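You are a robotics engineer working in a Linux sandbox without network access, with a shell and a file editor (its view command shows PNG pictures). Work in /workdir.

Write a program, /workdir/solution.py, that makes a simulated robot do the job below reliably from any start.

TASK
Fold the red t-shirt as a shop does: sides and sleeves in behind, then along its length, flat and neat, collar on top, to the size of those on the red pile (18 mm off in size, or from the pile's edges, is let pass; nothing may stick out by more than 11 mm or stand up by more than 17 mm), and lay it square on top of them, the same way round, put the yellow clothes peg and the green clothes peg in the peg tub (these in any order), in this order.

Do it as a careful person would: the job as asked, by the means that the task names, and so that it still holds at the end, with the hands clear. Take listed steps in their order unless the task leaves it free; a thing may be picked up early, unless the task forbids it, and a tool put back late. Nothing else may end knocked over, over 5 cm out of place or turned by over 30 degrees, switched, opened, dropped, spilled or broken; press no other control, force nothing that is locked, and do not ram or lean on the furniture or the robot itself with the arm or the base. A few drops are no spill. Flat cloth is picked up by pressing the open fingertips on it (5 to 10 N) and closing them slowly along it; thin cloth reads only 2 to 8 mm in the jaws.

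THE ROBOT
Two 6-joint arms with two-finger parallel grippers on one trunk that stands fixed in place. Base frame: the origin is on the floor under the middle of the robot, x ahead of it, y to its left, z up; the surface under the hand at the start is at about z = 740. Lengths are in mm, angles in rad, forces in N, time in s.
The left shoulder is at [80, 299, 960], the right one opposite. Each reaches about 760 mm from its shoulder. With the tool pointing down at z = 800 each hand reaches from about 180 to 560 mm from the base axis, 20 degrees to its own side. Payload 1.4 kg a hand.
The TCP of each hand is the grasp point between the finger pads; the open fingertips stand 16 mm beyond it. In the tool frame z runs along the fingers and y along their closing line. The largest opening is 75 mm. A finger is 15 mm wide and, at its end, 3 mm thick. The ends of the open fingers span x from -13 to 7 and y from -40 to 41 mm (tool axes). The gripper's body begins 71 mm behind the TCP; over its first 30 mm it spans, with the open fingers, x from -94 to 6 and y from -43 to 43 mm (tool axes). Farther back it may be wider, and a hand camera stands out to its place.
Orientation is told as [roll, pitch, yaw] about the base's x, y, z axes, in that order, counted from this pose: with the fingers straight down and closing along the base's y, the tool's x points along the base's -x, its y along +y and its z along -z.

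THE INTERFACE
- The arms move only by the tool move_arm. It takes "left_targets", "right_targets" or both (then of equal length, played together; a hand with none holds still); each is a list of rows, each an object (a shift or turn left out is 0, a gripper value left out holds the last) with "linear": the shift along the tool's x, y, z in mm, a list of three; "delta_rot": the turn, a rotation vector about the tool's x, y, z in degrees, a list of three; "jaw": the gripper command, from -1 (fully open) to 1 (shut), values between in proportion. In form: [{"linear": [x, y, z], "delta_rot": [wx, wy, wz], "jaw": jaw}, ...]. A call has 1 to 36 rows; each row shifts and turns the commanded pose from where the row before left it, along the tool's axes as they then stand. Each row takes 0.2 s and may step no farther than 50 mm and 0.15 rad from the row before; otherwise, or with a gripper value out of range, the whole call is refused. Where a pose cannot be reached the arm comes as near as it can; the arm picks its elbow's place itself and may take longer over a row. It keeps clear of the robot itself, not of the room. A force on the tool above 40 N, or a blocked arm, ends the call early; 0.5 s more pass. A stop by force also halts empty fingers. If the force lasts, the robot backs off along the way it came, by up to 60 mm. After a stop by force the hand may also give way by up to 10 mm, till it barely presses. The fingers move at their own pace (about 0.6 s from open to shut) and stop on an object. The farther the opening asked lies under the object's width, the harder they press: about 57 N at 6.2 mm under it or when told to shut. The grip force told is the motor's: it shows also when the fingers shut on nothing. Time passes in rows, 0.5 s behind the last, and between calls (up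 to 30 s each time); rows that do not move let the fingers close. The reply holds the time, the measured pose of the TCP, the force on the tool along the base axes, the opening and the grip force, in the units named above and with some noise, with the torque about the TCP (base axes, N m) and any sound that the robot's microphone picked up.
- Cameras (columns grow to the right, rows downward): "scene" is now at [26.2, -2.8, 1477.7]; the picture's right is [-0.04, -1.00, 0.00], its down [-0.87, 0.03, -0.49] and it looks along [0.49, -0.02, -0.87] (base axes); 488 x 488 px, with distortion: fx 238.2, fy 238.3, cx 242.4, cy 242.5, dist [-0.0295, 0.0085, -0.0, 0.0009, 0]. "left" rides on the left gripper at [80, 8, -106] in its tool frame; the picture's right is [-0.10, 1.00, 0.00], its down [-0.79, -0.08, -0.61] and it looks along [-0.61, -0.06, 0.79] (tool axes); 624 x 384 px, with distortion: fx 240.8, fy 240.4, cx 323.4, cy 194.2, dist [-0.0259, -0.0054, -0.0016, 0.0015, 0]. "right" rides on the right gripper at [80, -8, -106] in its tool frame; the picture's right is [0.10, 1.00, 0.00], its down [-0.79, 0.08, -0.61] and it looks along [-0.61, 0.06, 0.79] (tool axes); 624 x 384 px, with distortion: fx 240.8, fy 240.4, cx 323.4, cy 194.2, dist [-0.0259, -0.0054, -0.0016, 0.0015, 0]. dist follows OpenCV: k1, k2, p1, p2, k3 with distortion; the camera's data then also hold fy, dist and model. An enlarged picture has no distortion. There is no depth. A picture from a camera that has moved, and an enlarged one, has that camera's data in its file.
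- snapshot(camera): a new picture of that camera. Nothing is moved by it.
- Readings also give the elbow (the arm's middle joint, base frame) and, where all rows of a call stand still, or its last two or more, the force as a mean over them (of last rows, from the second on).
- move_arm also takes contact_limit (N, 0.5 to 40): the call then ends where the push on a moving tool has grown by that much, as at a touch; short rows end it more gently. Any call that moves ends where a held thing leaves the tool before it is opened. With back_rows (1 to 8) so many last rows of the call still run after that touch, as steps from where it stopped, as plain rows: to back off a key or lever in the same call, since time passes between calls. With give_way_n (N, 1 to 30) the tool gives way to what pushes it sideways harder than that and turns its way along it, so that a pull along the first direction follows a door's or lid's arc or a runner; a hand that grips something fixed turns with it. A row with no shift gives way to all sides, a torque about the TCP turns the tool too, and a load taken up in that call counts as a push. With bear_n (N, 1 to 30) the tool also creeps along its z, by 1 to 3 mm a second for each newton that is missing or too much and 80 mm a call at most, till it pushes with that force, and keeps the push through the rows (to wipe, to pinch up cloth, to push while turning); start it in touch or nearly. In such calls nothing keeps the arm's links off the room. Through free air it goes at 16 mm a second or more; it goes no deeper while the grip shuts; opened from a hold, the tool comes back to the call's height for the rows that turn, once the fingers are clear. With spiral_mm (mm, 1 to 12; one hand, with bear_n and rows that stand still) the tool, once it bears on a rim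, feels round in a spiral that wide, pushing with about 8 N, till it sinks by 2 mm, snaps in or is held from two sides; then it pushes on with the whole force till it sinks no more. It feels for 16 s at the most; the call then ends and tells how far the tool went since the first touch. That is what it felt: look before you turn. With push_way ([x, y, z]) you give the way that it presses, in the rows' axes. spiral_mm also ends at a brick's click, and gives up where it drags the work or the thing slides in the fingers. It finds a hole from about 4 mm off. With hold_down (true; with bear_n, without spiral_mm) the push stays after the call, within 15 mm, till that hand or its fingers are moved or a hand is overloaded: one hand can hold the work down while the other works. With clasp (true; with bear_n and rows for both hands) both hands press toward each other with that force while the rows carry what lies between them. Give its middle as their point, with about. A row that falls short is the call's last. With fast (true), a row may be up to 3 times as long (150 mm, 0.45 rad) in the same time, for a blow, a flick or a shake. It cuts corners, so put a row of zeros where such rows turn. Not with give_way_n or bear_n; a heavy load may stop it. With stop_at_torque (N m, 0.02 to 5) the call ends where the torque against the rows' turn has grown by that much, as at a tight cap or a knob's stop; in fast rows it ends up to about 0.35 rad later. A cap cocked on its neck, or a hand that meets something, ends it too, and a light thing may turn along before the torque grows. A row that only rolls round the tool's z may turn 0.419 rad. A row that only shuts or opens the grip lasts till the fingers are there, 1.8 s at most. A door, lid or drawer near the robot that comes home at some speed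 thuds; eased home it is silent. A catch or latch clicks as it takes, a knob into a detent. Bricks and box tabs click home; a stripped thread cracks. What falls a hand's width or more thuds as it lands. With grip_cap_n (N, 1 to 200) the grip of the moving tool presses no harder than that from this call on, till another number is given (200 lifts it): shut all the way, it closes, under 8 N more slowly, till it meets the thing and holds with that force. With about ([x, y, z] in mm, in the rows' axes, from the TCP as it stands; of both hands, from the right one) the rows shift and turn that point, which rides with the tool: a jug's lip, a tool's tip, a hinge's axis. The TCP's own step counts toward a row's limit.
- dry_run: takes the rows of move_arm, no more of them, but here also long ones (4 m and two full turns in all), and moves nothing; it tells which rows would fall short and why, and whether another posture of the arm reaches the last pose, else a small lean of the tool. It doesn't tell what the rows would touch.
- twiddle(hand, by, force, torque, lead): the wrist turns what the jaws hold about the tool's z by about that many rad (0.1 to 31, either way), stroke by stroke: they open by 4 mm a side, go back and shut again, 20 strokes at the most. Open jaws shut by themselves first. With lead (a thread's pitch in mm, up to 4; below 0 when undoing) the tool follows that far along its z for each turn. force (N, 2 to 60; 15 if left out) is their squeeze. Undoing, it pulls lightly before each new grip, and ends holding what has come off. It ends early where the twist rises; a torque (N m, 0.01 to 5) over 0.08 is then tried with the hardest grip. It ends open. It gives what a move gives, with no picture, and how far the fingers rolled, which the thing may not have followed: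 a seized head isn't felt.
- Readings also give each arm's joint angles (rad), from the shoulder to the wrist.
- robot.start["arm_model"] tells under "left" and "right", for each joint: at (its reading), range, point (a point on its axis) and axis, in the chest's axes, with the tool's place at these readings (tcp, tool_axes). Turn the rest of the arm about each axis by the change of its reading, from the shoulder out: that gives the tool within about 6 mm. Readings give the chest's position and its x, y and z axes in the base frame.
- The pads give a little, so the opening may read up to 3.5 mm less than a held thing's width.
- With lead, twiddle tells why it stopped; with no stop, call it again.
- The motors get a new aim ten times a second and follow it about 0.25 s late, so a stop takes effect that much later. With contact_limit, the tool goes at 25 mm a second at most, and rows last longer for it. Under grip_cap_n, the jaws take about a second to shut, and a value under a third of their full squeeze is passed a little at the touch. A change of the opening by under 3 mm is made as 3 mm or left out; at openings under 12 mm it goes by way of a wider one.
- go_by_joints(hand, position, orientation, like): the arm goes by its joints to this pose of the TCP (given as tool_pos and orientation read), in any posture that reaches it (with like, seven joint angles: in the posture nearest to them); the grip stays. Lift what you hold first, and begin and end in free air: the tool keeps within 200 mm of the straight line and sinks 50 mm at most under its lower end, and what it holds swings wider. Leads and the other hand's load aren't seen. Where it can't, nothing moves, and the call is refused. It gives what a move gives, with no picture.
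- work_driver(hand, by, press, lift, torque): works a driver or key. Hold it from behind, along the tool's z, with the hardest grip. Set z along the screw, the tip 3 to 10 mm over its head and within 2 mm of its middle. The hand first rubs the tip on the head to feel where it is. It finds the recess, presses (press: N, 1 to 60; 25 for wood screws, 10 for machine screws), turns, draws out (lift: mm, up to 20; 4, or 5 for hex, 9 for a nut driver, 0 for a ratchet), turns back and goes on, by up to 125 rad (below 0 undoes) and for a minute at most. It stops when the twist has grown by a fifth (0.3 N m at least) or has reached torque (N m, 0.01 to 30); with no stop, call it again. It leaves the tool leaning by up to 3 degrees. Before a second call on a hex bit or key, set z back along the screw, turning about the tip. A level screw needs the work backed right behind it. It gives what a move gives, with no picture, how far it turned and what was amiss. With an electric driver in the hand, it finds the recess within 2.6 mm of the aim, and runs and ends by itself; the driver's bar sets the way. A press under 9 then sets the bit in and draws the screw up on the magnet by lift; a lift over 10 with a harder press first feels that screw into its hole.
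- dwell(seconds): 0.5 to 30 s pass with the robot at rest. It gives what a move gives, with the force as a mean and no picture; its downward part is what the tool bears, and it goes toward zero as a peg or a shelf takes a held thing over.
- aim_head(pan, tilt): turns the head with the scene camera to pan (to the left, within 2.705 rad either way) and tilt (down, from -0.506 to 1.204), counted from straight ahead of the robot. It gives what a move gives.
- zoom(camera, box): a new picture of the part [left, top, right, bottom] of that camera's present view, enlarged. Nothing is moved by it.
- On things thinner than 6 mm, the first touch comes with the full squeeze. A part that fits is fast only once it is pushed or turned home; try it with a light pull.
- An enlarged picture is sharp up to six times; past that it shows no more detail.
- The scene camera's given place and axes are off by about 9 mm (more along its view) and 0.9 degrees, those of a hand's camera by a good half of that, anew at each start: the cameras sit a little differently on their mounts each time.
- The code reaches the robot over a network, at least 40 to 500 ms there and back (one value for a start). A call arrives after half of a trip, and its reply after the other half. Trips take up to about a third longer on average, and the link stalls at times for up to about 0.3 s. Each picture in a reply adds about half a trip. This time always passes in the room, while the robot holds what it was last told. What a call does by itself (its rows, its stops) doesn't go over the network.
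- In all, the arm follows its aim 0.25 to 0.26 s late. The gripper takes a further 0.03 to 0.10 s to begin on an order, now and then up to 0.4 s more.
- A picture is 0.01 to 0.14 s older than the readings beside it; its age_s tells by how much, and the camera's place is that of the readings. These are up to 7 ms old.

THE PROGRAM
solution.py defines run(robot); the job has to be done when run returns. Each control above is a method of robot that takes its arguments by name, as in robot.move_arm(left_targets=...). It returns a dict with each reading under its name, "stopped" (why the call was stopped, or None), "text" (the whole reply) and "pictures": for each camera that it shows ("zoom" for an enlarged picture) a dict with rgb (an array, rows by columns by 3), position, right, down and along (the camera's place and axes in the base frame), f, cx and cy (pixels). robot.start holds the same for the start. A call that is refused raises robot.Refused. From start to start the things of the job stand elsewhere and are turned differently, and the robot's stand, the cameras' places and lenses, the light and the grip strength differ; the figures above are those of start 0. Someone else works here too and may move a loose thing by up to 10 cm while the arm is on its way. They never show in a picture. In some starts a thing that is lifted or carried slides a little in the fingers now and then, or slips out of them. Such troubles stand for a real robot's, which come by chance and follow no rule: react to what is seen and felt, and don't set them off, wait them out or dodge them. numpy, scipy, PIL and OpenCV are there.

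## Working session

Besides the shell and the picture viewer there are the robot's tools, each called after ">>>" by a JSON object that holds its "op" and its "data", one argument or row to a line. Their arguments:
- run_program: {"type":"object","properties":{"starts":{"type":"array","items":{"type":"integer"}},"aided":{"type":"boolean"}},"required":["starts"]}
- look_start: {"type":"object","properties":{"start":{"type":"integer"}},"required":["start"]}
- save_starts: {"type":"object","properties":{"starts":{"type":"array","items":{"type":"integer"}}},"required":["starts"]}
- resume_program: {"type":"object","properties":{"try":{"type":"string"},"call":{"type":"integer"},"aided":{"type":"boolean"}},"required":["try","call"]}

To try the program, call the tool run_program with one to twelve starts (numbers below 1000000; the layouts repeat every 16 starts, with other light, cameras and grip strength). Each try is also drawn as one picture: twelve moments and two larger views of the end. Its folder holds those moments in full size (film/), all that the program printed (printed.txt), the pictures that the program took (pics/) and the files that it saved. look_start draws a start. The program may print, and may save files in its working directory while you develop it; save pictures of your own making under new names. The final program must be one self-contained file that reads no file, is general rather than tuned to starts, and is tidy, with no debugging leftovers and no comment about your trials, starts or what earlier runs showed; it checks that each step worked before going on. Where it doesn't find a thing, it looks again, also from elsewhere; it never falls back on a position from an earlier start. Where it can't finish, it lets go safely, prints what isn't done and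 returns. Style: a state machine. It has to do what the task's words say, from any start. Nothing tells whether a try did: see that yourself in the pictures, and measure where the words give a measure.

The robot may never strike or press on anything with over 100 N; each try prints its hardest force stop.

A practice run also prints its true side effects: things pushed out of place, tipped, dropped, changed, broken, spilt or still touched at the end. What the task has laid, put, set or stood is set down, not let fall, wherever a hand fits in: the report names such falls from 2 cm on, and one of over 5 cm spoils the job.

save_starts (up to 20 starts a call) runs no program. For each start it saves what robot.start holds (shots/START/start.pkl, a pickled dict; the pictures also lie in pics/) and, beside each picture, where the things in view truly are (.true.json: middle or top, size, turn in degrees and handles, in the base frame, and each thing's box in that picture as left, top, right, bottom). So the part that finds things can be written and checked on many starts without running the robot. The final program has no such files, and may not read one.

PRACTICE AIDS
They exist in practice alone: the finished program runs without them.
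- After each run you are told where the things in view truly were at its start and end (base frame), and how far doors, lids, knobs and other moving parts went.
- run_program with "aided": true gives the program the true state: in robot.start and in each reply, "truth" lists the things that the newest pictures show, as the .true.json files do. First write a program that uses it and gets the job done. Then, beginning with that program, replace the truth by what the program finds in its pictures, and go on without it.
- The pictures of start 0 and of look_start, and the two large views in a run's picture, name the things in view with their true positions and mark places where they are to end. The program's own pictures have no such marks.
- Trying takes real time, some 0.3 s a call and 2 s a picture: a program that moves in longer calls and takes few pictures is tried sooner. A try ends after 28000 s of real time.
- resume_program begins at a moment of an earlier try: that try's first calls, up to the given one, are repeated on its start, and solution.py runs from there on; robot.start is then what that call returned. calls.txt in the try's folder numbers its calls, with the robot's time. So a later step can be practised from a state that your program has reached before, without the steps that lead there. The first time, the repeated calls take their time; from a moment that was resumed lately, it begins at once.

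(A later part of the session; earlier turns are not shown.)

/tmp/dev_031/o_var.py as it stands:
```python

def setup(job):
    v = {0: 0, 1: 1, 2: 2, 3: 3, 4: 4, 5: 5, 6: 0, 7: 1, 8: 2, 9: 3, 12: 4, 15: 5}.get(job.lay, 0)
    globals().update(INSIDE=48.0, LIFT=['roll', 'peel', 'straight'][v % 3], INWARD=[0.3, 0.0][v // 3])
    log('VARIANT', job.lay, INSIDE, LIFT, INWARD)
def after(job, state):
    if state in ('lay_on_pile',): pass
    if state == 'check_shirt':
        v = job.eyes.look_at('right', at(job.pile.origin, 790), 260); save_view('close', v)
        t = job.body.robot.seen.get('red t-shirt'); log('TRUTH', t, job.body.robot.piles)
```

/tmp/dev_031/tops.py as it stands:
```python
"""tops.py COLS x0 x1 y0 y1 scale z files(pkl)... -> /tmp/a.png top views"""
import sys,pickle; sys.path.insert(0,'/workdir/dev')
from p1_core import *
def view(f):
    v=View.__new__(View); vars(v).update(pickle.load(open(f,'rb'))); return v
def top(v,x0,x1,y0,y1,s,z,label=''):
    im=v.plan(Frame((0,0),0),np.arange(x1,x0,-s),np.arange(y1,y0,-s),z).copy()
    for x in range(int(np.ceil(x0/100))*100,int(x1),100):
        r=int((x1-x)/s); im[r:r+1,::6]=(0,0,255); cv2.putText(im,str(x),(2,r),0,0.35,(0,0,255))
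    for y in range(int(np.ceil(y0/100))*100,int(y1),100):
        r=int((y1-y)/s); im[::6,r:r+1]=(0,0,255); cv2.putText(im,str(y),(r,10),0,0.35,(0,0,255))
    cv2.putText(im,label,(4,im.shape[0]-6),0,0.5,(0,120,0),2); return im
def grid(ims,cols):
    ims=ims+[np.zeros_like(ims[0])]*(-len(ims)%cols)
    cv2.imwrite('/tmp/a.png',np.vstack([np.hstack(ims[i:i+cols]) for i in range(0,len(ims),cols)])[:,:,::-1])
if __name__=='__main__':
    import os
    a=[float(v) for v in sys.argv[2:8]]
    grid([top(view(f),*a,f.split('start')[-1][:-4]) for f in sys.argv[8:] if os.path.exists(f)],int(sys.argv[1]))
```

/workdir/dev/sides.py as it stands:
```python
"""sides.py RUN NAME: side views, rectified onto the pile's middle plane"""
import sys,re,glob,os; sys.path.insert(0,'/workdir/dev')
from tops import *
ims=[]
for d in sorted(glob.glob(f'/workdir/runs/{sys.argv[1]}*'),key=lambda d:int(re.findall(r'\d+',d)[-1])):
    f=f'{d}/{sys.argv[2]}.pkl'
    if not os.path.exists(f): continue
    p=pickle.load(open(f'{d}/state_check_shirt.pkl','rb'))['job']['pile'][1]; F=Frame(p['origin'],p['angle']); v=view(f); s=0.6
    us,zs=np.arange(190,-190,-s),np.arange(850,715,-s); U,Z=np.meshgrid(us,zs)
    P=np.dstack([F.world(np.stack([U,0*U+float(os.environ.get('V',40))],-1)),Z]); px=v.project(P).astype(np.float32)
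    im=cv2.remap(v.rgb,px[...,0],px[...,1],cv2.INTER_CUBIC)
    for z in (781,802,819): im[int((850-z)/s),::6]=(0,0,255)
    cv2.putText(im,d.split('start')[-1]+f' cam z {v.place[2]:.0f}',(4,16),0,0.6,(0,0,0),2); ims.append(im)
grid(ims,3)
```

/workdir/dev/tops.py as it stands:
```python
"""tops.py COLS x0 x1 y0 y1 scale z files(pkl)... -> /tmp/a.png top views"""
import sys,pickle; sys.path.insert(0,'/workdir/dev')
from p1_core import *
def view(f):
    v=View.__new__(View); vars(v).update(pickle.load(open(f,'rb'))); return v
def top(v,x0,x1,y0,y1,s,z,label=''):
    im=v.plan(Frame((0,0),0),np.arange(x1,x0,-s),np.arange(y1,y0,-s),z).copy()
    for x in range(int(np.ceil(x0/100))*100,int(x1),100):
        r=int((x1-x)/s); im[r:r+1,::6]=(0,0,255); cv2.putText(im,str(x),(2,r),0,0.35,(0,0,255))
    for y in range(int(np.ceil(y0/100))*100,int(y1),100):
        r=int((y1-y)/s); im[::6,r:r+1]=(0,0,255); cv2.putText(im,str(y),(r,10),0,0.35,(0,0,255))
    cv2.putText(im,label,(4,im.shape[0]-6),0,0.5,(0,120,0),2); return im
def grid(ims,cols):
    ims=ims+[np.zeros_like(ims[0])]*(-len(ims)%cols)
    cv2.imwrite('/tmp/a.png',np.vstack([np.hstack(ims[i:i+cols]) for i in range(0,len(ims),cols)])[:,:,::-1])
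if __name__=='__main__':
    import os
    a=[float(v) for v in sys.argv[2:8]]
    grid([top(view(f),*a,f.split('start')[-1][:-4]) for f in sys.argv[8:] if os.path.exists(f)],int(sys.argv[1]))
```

View /tmp/a.png

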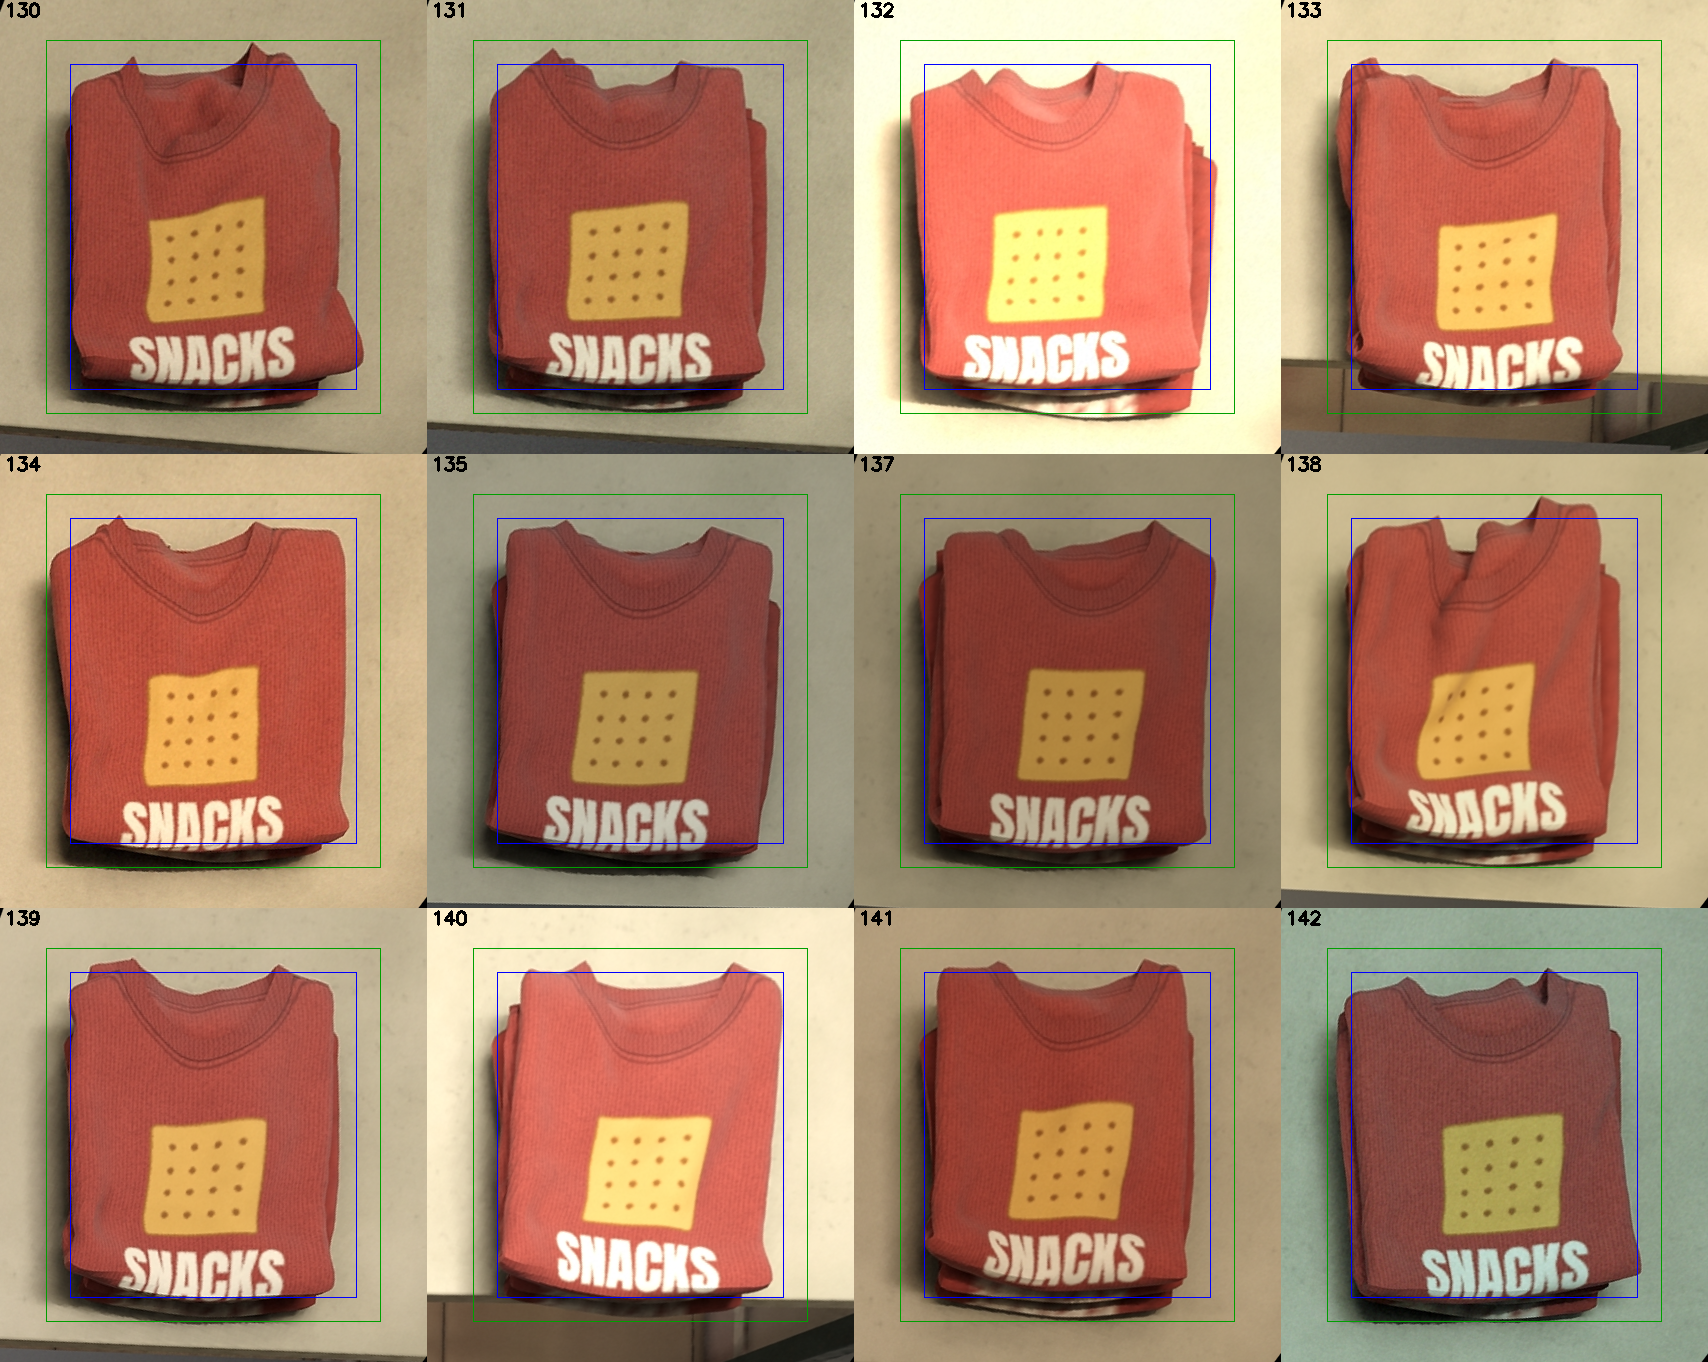

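```bash
cd /workdir/dev; python3 sides.py 039 side1
```

```text
(no output)
```

View /tmp/a.png

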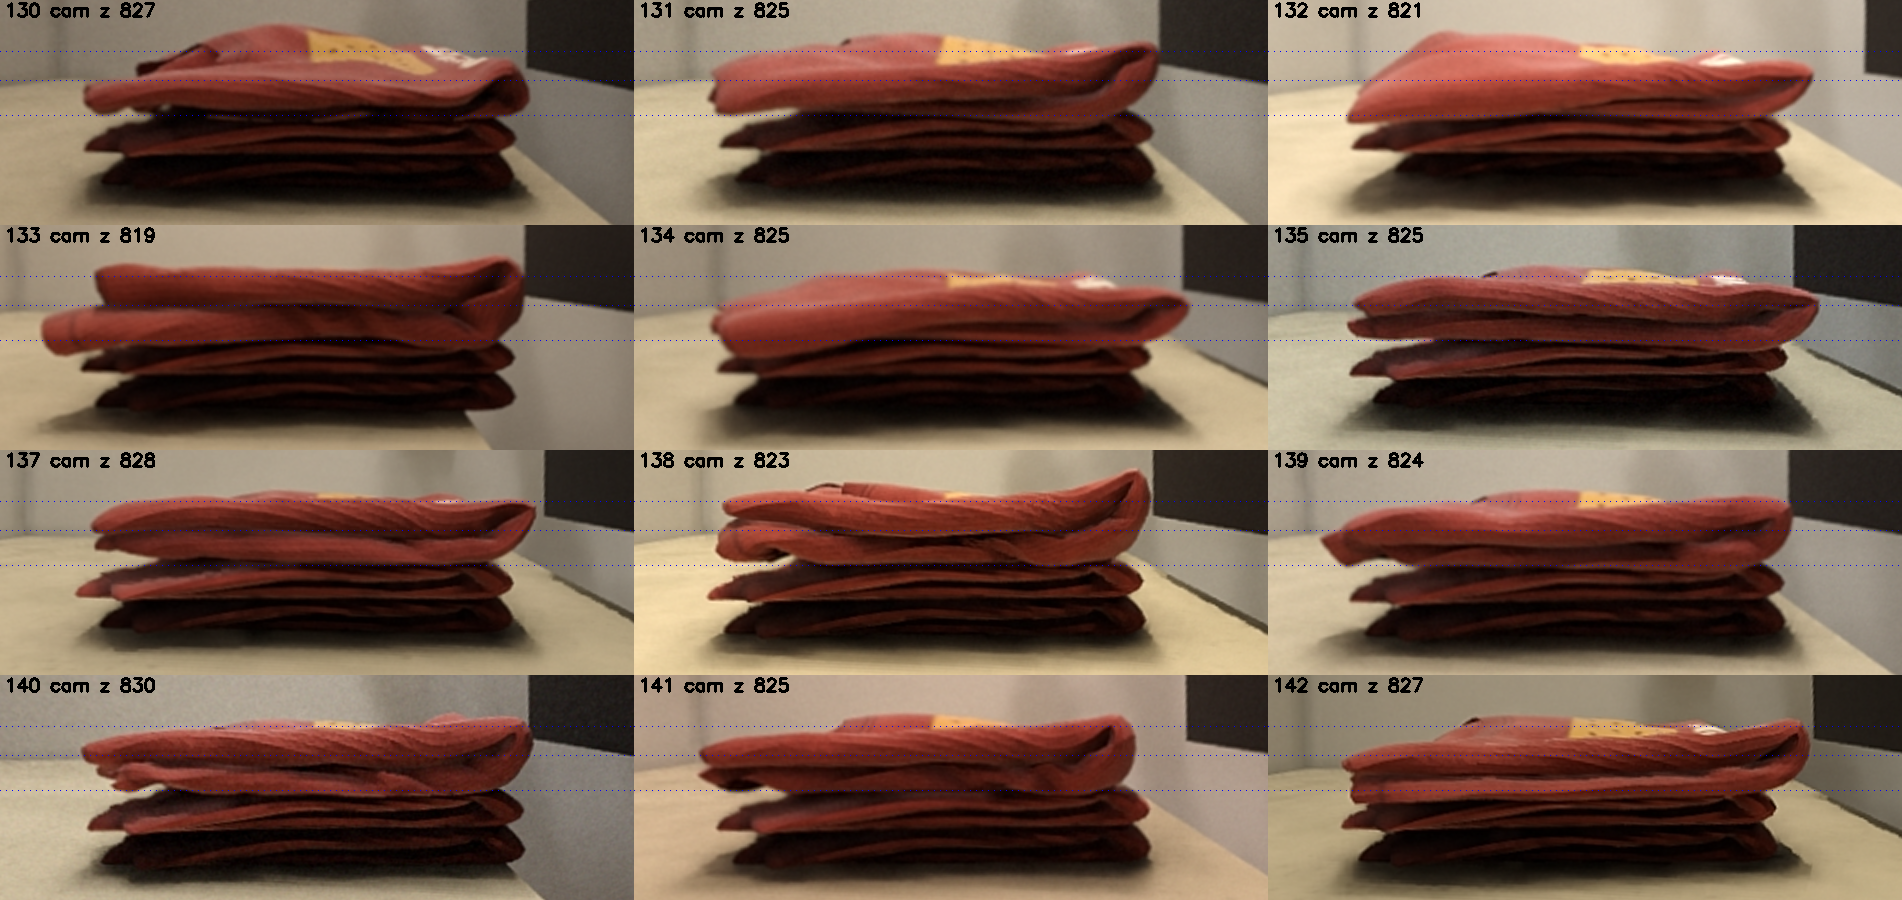

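```bash
cd /workdir/runs; for s in 138 137; do echo "=== $s"; grep -n -i -E "peg|tub|STEP|state|trouble|barred|err " 039_start$s/log.txt | awk -F: '{print}' | sed -n '1,400p' | grep -v -E "^.*(misfit|shove)" | tail -45 | cut -c1-220; done
```

```text
=== 138
265:TROUBLE put_pegs the yellow peg is not in the fingers
268:    mark(job, state); getattr(job, state)()
270:  File "solution.py", line 1637, in put_pegs
271:    self.move_peg(colour, lambda view: self.berth(colour, view), TUB_FLOOR)
273:  File "solution.py", line 1589, in move_peg
274:    grip = self.take_peg(colour, goal, level)
275:  File "solution.py", line 1583, in take_peg
276:    raise Trouble(f"the {colour} peg is not in the fingers")
277:<run_path>.Trouble: the yellow peg is not in the fingers
285:===== put_pegs 255 308.4 wall 17425
288:seen v23_tub scene [443.3 151.6] 91.7 ERR [-1.8 -1.5] 0.2
290:seen v24_green_peg scene [460.5 157.8] -89.9 ERR [-3.6  2.8] -0.5
292:seen v25_yellow_peg scene [225.8  92.1] 51.2 ERR [-1.5  0.7] 0.6
295:seen v26_yellow_peg hand [223.9  84.6] 51.2 ERR [-8.4 -2.6] 0.6
296:peg pose [223.9  84.6 741.8] [-128.8   17.2] [-18.5 -23.  -95.5]
298:TROUBLE put_pegs left hand would fall short: row 1, 2, 3, 4, 5, 6 (row 1: the arm would meet the robot's body; short by 8.0 mm and 0.0 rad; no clear posture reaches the last pose from here; it does with the tool turn
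305:    raise Barred(verdict)
306:<run_path>.Barred: left hand would fall short: row 1, 2, 3, 4, 5, 6 (row 1: the arm would meet the robot's body; short by 8.0 mm and 0.0 rad; no clear posture reaches the last pose from here; it does with the tool tu
314:===== put_pegs 273 326.4 wall 17451
317:seen v27_tub scene [443.3 151.6] 91.7 ERR [-1.8 -1.5] 0.2
319:seen v28_green_peg scene [460.5 157.8] 90.0 ERR [-3.6  2.8] -0.6
321:seen v29_yellow_peg scene [225.9  92. ] 51.1 ERR [-1.5  0.6] 0.5
324:seen v30_yellow_peg hand [221.2  84.9] 51.1 ERR [-10.   -0.3] 0.5
325:peg pose [221.2  84.9 741.8] [-128.9   17.2] [-18.6 -23.  -95.5]
327:TROUBLE put_pegs left hand would fall short: row 1, 2, 3, 4, 5, 6 (row 1: the arm would meet the robot's body; short by 10.0 mm and 0.017 rad; no clear posture reaches the last pose from here; it does with the tool t
334:    raise Barred(verdict)
335:<run_path>.Barred: left hand would fall short: row 1, 2, 3, 4, 5, 6 (row 1: the arm would meet the robot's body; short by 10.0 mm and 0.017 rad; no clear posture reaches the last pose from here; it does with the tool
343:===== put_pegs 291 343.9 wall 17477
346:seen v31_tub scene [443.3 151.6] 91.6 ERR [-1.8 -1.5] 0.1
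348:seen v32_green_peg scene [460.5 157.8] -89.9 ERR [-3.6  2.8] -0.5
350:seen v33_yellow_peg scene [225.8  92.1] 51.1 ERR [-1.5  0.7] 0.6
353:seen v34_yellow_peg hand [224.4  83.7] 51.1 ERR [-8.9 -3.5] 0.6
354:peg pose [224.4  83.7 741.8] [-128.8   17.2] [-18.5 -23.  -95.5]
356:TROUBLE put_pegs left hand would fall short: row 2, 3, 4, 5, 6 (row 2: the arm would meet the robot's body; short by 20.0 mm and 0.017 rad; no clear posture reaches the last pose from here; it does with the tool turn
363:    raise Barred(verdict)
364:<run_path>.Barred: left hand would fall short: row 2, 3, 4, 5, 6 (row 2: the arm would meet the robot's body; short by 20.0 mm and 0.017 rad; no clear posture reaches the last pose from here; it does with the tool tu
372:===== put_pegs 309 361.8 wall 17500
375:seen v35_tub scene [443.3 151.6] 91.6 ERR [-1.8 -1.5] 0.0
377:seen v36_green_peg scene [460.5 157.8] -89.9 ERR [-3.6  2.8] -0.5
379:seen v37_yellow_peg scene [225.8  92.1] 51.1 ERR [-1.5  0.8] 0.5
382:seen v38_yellow_peg hand [223.4  83.9] 51.4 ERR [-9.3 -2.6] 0.8
383:peg pose [223.4  83.9 741.8] [-128.6   17.2] [-18.4 -23.1 -95.5]
385:TROUBLE put_pegs left hand would fall short: row 1, 2, 3, 4, 5, 6 (row 1: the arm would meet the robot's body; short by 9.0 mm and 0.017 rad; no clear posture reaches the last pose from here; it does with the tool tu
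392:    raise Barred(verdict)
393:<run_path>.Barred: left hand would fall short: row 1, 2, 3, 4, 5, 6 (row 1: the arm would meet the robot's body; short by 9.0 mm and 0.017 rad; no clear posture reaches the last pose from here; it does with the tool 
=== 137
103:left at [ 227.  -201.8  942.8] err [  3.9   2.  -10.3] w 2.8 tool z [-44.6 -71.1 -54.4]
104:right at [ 652.9 -207.2  933.2] err [ -8.9  -3.  -19.9] w 3.8 tool z [ 58.4   9.2 -80.6]
106:left at [227.7   4.5 756.5] err [ 0.1 -5.5  3.4] w 2.8 tool z [-39.6 -29.7 -86.9]
107:right at [652.9  11.3 748.9] err [-4.4  1.4 -4.2] w 3.8 tool z [ 71.6   8.1 -69.3]
119:seen v08_pile scene [ 365.9 -466.4] 13.6 ERR [-0.7 -0. ] -0.6 [([362.0, -474.0], -77.0), ([365.0, -475.0], -80.0)]
131:seen v09_pile scene [ 355.5 -316.1] 4.9 ERR [-1.   0.4] -0.2 [([355.0, -324.0], -86.0), ([356.0, -336.0], -88.0)]
154:left at [ 366.   -33.7 1019.8] err [-2.  -3.2  4.7] w 6.6 tool z [ 16.5 -72.9 -66.5]
155:right at [ 368.2 -129.7 1015. ] err [-1.6  6.7 -0.1] w 6.6 tool z [ 13.1  73.4 -66.6]
159:left at [ 483.8 -247.1 1001.2] err [-5.9 -6.8 -7.5] w 6.6 tool z [ 37.8 -79.2 -47.9]
160:right at [ 493.5 -337.   999.9] err [-8.5  8.6 -8.8] w 6.6 tool z [ 25.1  68.3 -68.6]
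164:left at [ 282.  -258.5  799.2] err [6.8 6.9 6.3] w 6.6 tool z [ 36.3 -41.6 -83.3]
165:right at [ 294.9 -376.4  796.8] err [ 7.2 -5.8  3.7] w 6.6 tool z [ 32.9  36.6 -87. ]
184:seen v12_pile scene [ 355.3 -316. ] 4.9 ERR [-0.2  0.4] -0.3 [([354.0, -324.0], -86.0), ([356.0, -336.0], -88.0)]
189:right at [ 341.3 -178.6  755.6] err [-1.7  1.6 -3.5] w 0.0 tool z [  4.5 -33.9 -94. ]
196:seen v13_pile scene [ 362.3 -416.6] -1.5 ERR [-1.1 -2.4] -0.7 [([360.0, -422.0], -92.0), ([355.0, -429.0], -93.0)]
201:right at [ 325.5 -282.4  757.3] err [-3.7 -0.3 -1.9] w 0.0 tool z [  0.7 -34.  -94. ]
208:seen v14_pile scene [ 369.  -461.9] 5.4 ERR [-0.7 -3.7] -0.8 [([365.0, -466.0], -85.0), ([365.0, -466.0], -86.0)]
214:===== put_pegs 207 285.7 wall 17389
217:seen v15_tub scene None 
220:seen v16_tub hand [426.2 297.2] 90.0 ERR [1.9 2.1] -1.2
222:seen v17_green_peg scene [255.3 250.9] 27.7 ERR [1.6 0.5] 0.5
224:seen v18_yellow_peg scene [206.6 350.6] 68.2 ERR [-1.5 -1.1] 0.1
227:seen v19_green_peg hand [256.8 252.7] 27.8 ERR [3.8 1.5] 0.6
228:peg pose [256.8 252.7 741.2] [ 27.8 -11.5] [-17.6  -9.3 -98. ]
232:      moved green clothes peg [264.0, 245.0, 748.0] [271.0, 246.0, 820.0] 26.0 1
234:      moved green clothes peg [271.0, 246.0, 820.0] [454.0, 291.0, 820.0] 88.0 1
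235:left at [441.4 299.5 817.5] err [-1.8  2.2 -0.6] w 17.1 tool z [ -0.4 -19.8 -98. ]
237:seen v20_tub hand [423.  302.5] 90.0 ERR [-3.4 -1.1] -1.2
239:      moved green clothes peg [454.0, 291.0, 820.0] [448.0, 291.0, 752.0] 89.0 1
240:left at [435.7 301.3 749.5] err [-4.2 -1.2  2.2] w 17.1 tool z [ -1.2 -20.9 -97.8]
244:seen v21_green_peg hand [434.2 306.2] 89.5 ERR [5.9 2.9] -0.7
247:seen v22_yellow_peg hand [208.5 350.5] 67.8 ERR [-2.1  0.6] -0.3
248:peg pose [208.5 350.5 742.9] [ 66.9 -38.5] [-38.  -51.5 -76.9]
252:      moved yellow clothes peg [220.0, 343.0, 748.0] [222.0, 346.0, 805.0] -114.0 2
254:      moved yellow clothes peg [222.0, 346.0, 805.0] [416.0, 292.0, 808.0] -92.0 2
255:left at [403.5 303.2 817.9] err [-2.5  0.6 -0.1] w 19.6 tool z [-15.3 -61.5 -77.4]
257:seen v23_tub hand [422.  296.6] 91.7 ERR [ 2.5 -2.2] 0.5
259:      moved yellow clothes peg [416.0, 292.0, 808.0] [420.0, 280.0, 777.0] -88.0 2
260:      moved green clothes peg [448.0, 291.0, 752.0] [458.0, 287.0, 752.0] 90.0 0
261:      moved peg tub [435.0, 290.0, 760.0] [445.0, 286.0, 760.0] -89.0 0
262:left at [408.2 292.8 783.1] err [ 3.2 -3.4 33.4] w 19.6 tool z [-12.5 -67.  -73.1]
264:      moved yellow clothes peg [420.0, 280.0, 777.0] [420.0, 280.0, 752.0] -88.0 0
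265:      moved green clothes peg [458.0, 287.0, 752.0] [462.0, 286.0, 752.0] 90.0 0
266:      moved peg tub [445.0, 286.0, 760.0] [450.0, 284.0, 760.0] -88.0 0
269:seen v24_yellow_peg hand [407.2 290.9] -83.1 ERR [-2.2 -1. ] 2.8
```

```bash
cd /workdir; cat dev/o_base.py; cat dev/o_var.py; cat dev/mk.py; cat dev/o_dry.py; ls runs/039_start138 | head -80
```

```text
# ================================================================ DEV
import pickle, time, base64, zlib, traceback
np.set_printoptions(precision=1, suppress=True, linewidth=200)
LOGF = open('log.txt', 'a'); JOB = []; COUNT = [0]
def log(*a):
    print(*a, file=LOGF, flush=True)
class Spy:
    def __init__(self, robot):
        self._r = robot; self.start = robot.start; self.Refused = robot.Refused; self.n = 0; self.t = robot.start.get('time_s', 0); self.seen = {}; self.piles = {}; self.note(robot.start.get('truth'))
    def note(self, truth):
        for t in truth or []:
            old = self.seen.get(t['name'])
            if old and 'peg' in t['name'] and 'centre' in t and np.linalg.norm(np.subtract(old['centre'], t['centre'])) > 4: log('      moved', t['name'], old['centre'], t['centre'], t.get('yaw'), t.get('tilt'))
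            self.seen[t['name']] = t
            if 'folded' in t['name']: self.piles[t['centre'][2] > 760] = t
    def __getattr__(self, name):
        f = getattr(self._r, name)
        def g(**k):
            r = f(**k); self.n += 1
            if name == 'dry_run' and 'every row' in r['text']: return r
            rows = max([len(v) for kk, v in k.items() if kk.endswith('targets')] + [0])
            opts = {kk: v for kk, v in k.items() if not kk.endswith('targets')}
            t = r.get('time_s', self.t); self.t = t
            extra = [l for l in r['text'].split('\n') if not l.startswith(('left_', 'right_', 'left joints', 'right joints', 'chest', 'head', 'time_s', 'truth'))]
            st = ''
            if 'left_width' in r and name in ('move_arm', 'dwell', 'go_by_joints'):
                st = ' '.join(f"{s[0]}:w{r[s+'_width']} F{r[s+'_wrist_force']}" for s in SIDES if s + '_targets' in k or name != 'move_arm')
            log(f"  #{self.n} t={t} {name} {rows or ''} {opts or ''} {st} {r['stopped'] or ''} {' | '.join(extra)[:300] if name not in ('snapshot','zoom') else ''}")
            self.note(r.get('truth'))
            return r
        return g
def save_view(name, v):
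    cv2.imwrite(name + '.jpg', v.rgb[:, :, ::-1], [cv2.IMWRITE_JPEG_QUALITY, 93]); pickle.dump(vars(v), open(name + '.pkl', 'wb'))
def err(body, *sides):
    for side in sides:
        a = body.arms[side]; p, R = a.pose(); g, G = a.goal()
        log(f"{side} at {p} err {p-g} w {a.width} tool z {R[:,2]*100}")
def true_frame(job, t, turn=0):
    T0 = job.true0; S = getattr(job, 'shirt0', None) or job.shirt or T0
    return S.place(T0.relate(Frame(t['centre'], np.radians(t['yaw'] + turn))))
def seen(name, view, found):
    job = JOB[0]; R = job.body.robot; COUNT[0] += 1; tag = f"v{COUNT[0]:02d}_{name.replace(' ', '_').replace(chr(39), '')}"; save_view(tag, view); s = ''
    t = R.piles.get(True) if name == 'pile' else R.seen.get({'tub': 'peg tub'}.get(name, name.replace(' peg', ' clothes peg')))
    if t and found is not None and 'yaw' in t and job.true0:
        e = true_frame(job, t, 90 * (name == 'pile')).relate(found); s = f"ERR {e.origin} {np.degrees(wrap(2 * e.angle) / 2):.1f}"
    if name in ('strip', 'load') and 'red t-shirt' in R.seen and job.true0:
        t = R.seen['red t-shirt']; F = found if name == 'strip' else job.pile; f = lambda p: np.r_[F.local(job.shirt0.world(job.true0.local(np.array(p)))), p[2]].round().astype(int).tolist()
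        s = f"top_z {t['top_z']} neck {f(t['neck']) if t.get('neck') else None} own {[f(p) for p in t.get('own_corners', [])]}"
    if name == 'pile': s += ' ' + str([(p['centre'][:2], p['yaw']) for k, p in sorted(R.piles.items(), reverse=True)])
    log('seen', tag, 'scene' if view.place[2] > 1400 else 'hand', found if not isinstance(found, Frame) else f"{found.origin} {np.degrees(found.angle):.1f}", s)
def shot(job, name, hands=(), box=((190, 90), (700, 90), (190, -400), (700, -400))):
    save_view(name, job.eyes.close_up(np.array(box), 20))
    for s in hands: save_view(name + s, job.eyes.hand_view(s))
    t = job.body.robot.seen.get('red t-shirt')
    if t: log(name, 'truth', 'top', t['top_z'], 'neck', t.get('neck'), 'own', np.array(t.get('own_corners', 0)).astype(int).tolist())
def pack(v):
    if isinstance(v, Outline): return None
    if isinstance(v, (Frame, Strip, Hold, SideFold)): return ('@' + type(v).__name__, {k: pack(x) for k, x in vars(v).items() if k != 'body'})
    return {k: pack(x) for k, x in v.items()} if isinstance(v, dict) else v
def unpack(v, body):
    if isinstance(v, tuple) and len(v) == 2 and isinstance(v[0], str) and v[0][0] == '@':
        o = object.__new__(globals()[v[0][1:]]); vars(o).update(unpack(v[1], body))
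        if v[0] in ('@Hold', '@SideFold'): o.body = body
        return o
    return {k: unpack(x, body) for k, x in v.items()} if isinstance(v, dict) else v
def mark(job, name):
    state = dict(arms={s: dict(vars(a)) for s, a in job.body.arms.items()}, eyes=(job.eyes.shift, job.eyes.spin), n=job.body.robot.n,
                 job=pack({k: v for k, v in vars(job).items() if k not in ('body', 'eyes', 'left', 'right')}))
    pickle.dump(state, open('state_' + name + '.pkl', 'wb')); log('=====', name, job.body.robot.n, job.body.robot.t, 'wall', int(time.time()) % 100000)
HEMS = [(197,-104),(188,-188),(248,-257),(234,-245),(234,-295),(264,-282),(184,-245),(200,-200),(234,-95),(194,-100),(184,-245),(234,-245),(284,-195),(234,-245),(192,-98),(256,-90)]
def layout_of(robot):
    T = {t['name']: t for t in robot.start.get('truth') or []}
    if not T: return -1
    C = np.array(T['red t-shirt']['own_corners'])[:2, :2].mean(0)
    c = [i for i, h in enumerate(HEMS) if np.linalg.norm(C - h) < 3]
    if set(c) == {9, 14}: return min(c, key=lambda i: np.linalg.norm(C - HEMS[i]))
    if len(c) > 1:
        g = T['green clothes peg']['centre'][0] if 'green clothes peg' in T else 0
        c = [{342: 3, 269: 11, 379: 13, 281: 6, 301: 10}[min((342, 269, 379, 281, 301), key=lambda v: abs(v - g))]]
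    return c[0] if c else -1
def run(robot):
    robot = Spy(robot); job = Job(robot); JOB[:] = [job]; state, failures = 'calibrate', 0; job.true0 = None; job.lay = -1
    if robot.start['time_s'] < 1:
        t = robot.seen.get('red t-shirt'); job.lay = layout_of(robot)
        if t: hem = np.array(t['own_corners'])[:2, :2].mean(0); job.true0 = Frame(hem, bearing(np.array(t['neck'][:2]) - hem))
    else:
        saved = min(SAVED, key=lambda s: sum(np.abs(s['arms'][h]['joints'] - np.array(robot.start[h + '_joint angles'])[JOINTS]).sum() for h in SIDES))
        for h in SIDES: vars(job.body.arms[h]).update(saved['arms'][h])
        job.eyes.shift, job.eyes.spin = saved['eyes']; robot.n = saved['n']; vars(job).update(unpack(saved['job'], job.body)); state = saved['step']; job.eyes.scene()
    setup(job)
    while state:
        tries, following, fallback = STATES[state]
        try:
            mark(job, state); getattr(job, state)()
            if state == 'calibrate': job.shirt0 = job.shirt
            after(job, state)
            state, failures = following, 0
        except (Trouble, robot.Refused) as trouble:
            print(f"{state}: {str(trouble)[:150]}"); log('TROUBLE', state, trouble); log(traceback.format_exc()[-600:]); save_view('trouble_' + state, job.eyes.scene())
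            job.let_go()
            state, failures = (state, failures + 1) if failures + 1 < tries else (fallback, 0)
    mark(job, 'end'); job.let_go()
    print('t', robot.t, 'undone', list(job.undone))
def after(job, state): pass
def hook(*a): pass

def setup(job): log('VARIANT', job.lay)
def top(job, name):
    t = job.body.robot.seen.get('red t-shirt'); log('TOP', name, t and t['top_z'])
    P = job.body.robot.piles.get(True)
    if t and P:
        F = Frame(P['centre'], np.radians(P['yaw'] + 90)); f = lambda p: np.r_[F.local(np.array(p)), p[2]].round().astype(int).tolist()
        log('REL', name, 'centre', f(t['centre']), 'corners', [f(p) for p in t['corners']], 'own', [f(p) for p in t['own_corners']])
def side(job, name):
    try:
        yaw = job.pile.angle - np.pi / 2
        job.body.travel({'left': (at(job.pile.world([0, 190]), 850), attitude(yaw + 0.15, 1.15))})
        save_view(name, job.eyes.hand_view('left'))
    except Barred as e: log('side barred', e)
_check = Job.check_shirt
def check_shirt(job):
    try: _check(job)
    finally:
        top(job, 'laid'); side(job, 'side1'); job.park(['left'])
Job.check_shirt = check_shirt
def after(job, state):
    if state == 'return_pile':
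        v = job.eyes.look_at('right', at(job.pile.origin, 790), 260); save_view('close', v); top(job, 'end')
"""mk.py [OVERLAY [RUN STEP]...] : solution.py from the parts; without an overlay the final form"""
import sys,glob,pickle,base64,zlib,os,re
D='/workdir/dev/'
text=''.join(open(D+p+'.py').read() for p in ('f1_core','f2_see','f3_hands','f4_job'))
if len(sys.argv)<2:
    text=''.join(l for l in text.splitlines(True) if not l.rstrip().endswith('# DEV'))
else:
    S=[]
    for run,step in zip(sys.argv[2::2],sys.argv[3::2]):
        out=[]
        for d in sorted(glob.glob(f'/workdir/runs/{run}*'),key=lambda d:int(re.findall(r'\d+',d)[-1])):
            f=f'{d}/state_{step}.pkl'
            if not os.path.exists(f): continue
            s=pickle.load(open(f,'rb')); s['step']=step
            moves=[int(l.split()[0]) for l in open(d+'/calls.txt') if l.split()[-1] in('move_arm','dwell','aim_head') and int(l.split()[0])<=s['n']]
            s['n']=moves[-1]; S.append(s); out.append(f"{os.path.basename(d)}:{s['n']}")
        print(step,*out)
    text+=open(D+'o_base.py').read()+f"\nSAVED = pickle.loads(zlib.decompress(base64.b64decode({base64.b64encode(zlib.compress(pickle.dumps(S)))!r})))\n"+open(D+sys.argv[1]+'.py').read()
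open('/workdir/solution.py','w').write(text)

# cloth-free: drags
def rel(job):
    R = job.body.robot
    job.eyes.scene()
    a, b = (true_frame(job, R.piles[k], 90) for k in (True, False))
    return np.r_[a.origin, b.origin - a.origin]
MODE = [None]
def hook(body, pressed, pose, knots):
    job = JOB[0]; arm = job.right; mode = MODE[0]; MODE[0] = None
    if mode is None: return
    log('HOOK', mode, rel(job))
    way = np.r_[unit(knots[1, :2] - knots[0, :2]), 0, 0]
    if mode == 'steps':
        for d in (6, 12, 18, 24, 30, 36):
            body.run({'right': [pressed(pose(knots[0] + (d - k) * way)) for k in (3, 0)]}, settle=False)
            log('HOOK step', d, rel(job), 'hand', arm.pose()[0], arm.force)
        knots[0] += 36 * way
    if mode == 'dwell':
        body.wait(2.0)
    if mode == 'back':
        for d in (-12, -24, 0):
            body.run({'right': [pressed(pose(knots[0] + d * way))] * 2}, settle=False)
            log('HOOK step', d, rel(job), 'hand', arm.pose()[0], arm.force)
def test_drags(job):
    R = job.body.robot; home = job.home
    outline = Outline([job.shirt.world(SHIRT)]).points
    d = max([d for d in range(0, 200, 5) if room(Frame(home.origin + [0, d], home.angle), PILE, outline) > 12] + [0]); log('room', d)
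    if d < 45: return
    MODE[0] = ['steps', 'dwell', 'back'][int(abs(R.start['pictures']['scene']['position'][0]) * 10) % 3]
    log('MODE', MODE[0], 'layout', job.lay)
    s0 = rel(job)
    for force in (9, 9):
        for goal in (Frame(home.origin + [0, d], home.angle), home):
            slide(job.body, job.pile, goal, PILE_TOP, force); job.see_pile(goal.origin); s1 = rel(job); e = goal.relate(job.pile)
            log('DRAG', force, 'd', d, 'slip', (s1 - s0)[2:], 'off', e.origin, round(np.degrees(e.angle), 1)); s0 = s1
def survey(job):
    job.see_pile(job.shirt.world([170, -400])); job.home = job.pile
def setup(job):
    Job.test_drags = test_drags; Job.survey = survey
    STATES.update(survey=(2, 'test_drags', None), test_drags=(1, None, None))
c2.jpg
c2.pkl
c3.jpg
c3.pkl
calls.txt
close.jpg
close.pkl
film
film.png
log.txt
pics
printed.txt
side1.jpg
side1.pkl
solution.py
state_calibrate.pkl
state_check_shirt.pkl
state_clear_lane.pkl
state_end.pkl
state_fetch_pile.pkl
state_fold_sides.pkl
state_lay_on_pile.pkl
state_put_pegs.pkl
state_return_pile.pkl
state_survey.pkl
state_take_middle.pkl
state_take_shirt.pkl
trouble_put_pegs.jpg
trouble_put_pegs.pkl
v01_spread_shirt.jpg
v01_spread_shirt.pkl
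v02_pile.jpg
v02_pile.pkl
v03_tub.jpg
v03_tub.pkl
v04_green_peg.jpg
v04_green_peg.pkl
v05_yellow_peg.jpg
v05_yellow_peg.pkl
v06_strip.jpg
v06_strip.pkl
v07_pile.jpg
v07_pile.pkl
v08_pile.jpg
v08_pile.pkl
v09_shirts_print.jpg
v09_shirts_print.pkl
v10_load.jpg
v10_load.pkl
v11_pile.jpg
v11_pile.pkl
v12_pile.jpg
v12_pile.pkl
v13_pile.jpg
v13_pile.pkl
v14_pile.jpg
v14_pile.pkl
v15_pile.jpg
v15_pile.pkl
v16_tub.jpg
v16_tub.pkl
v17_green_peg.jpg
v17_green_peg.pkl
v18_yellow_peg.jpg
v18_yellow_peg.pkl
v19_green_peg.jpg
v19_green_peg.pkl
v20_tub.jpg
v20_tub.pkl
v21_green_peg.jpg
v21_green_peg.pkl
v22_yellow_peg.jpg
v22_yellow_peg.pkl
v23_tub.jpg
v23_tub.pkl
v24_green_peg.jpg
v24_green_peg.pkl
v25_yellow_peg.jpg
v25_yellow_peg.pkl
v26_yellow_peg.jpg
```

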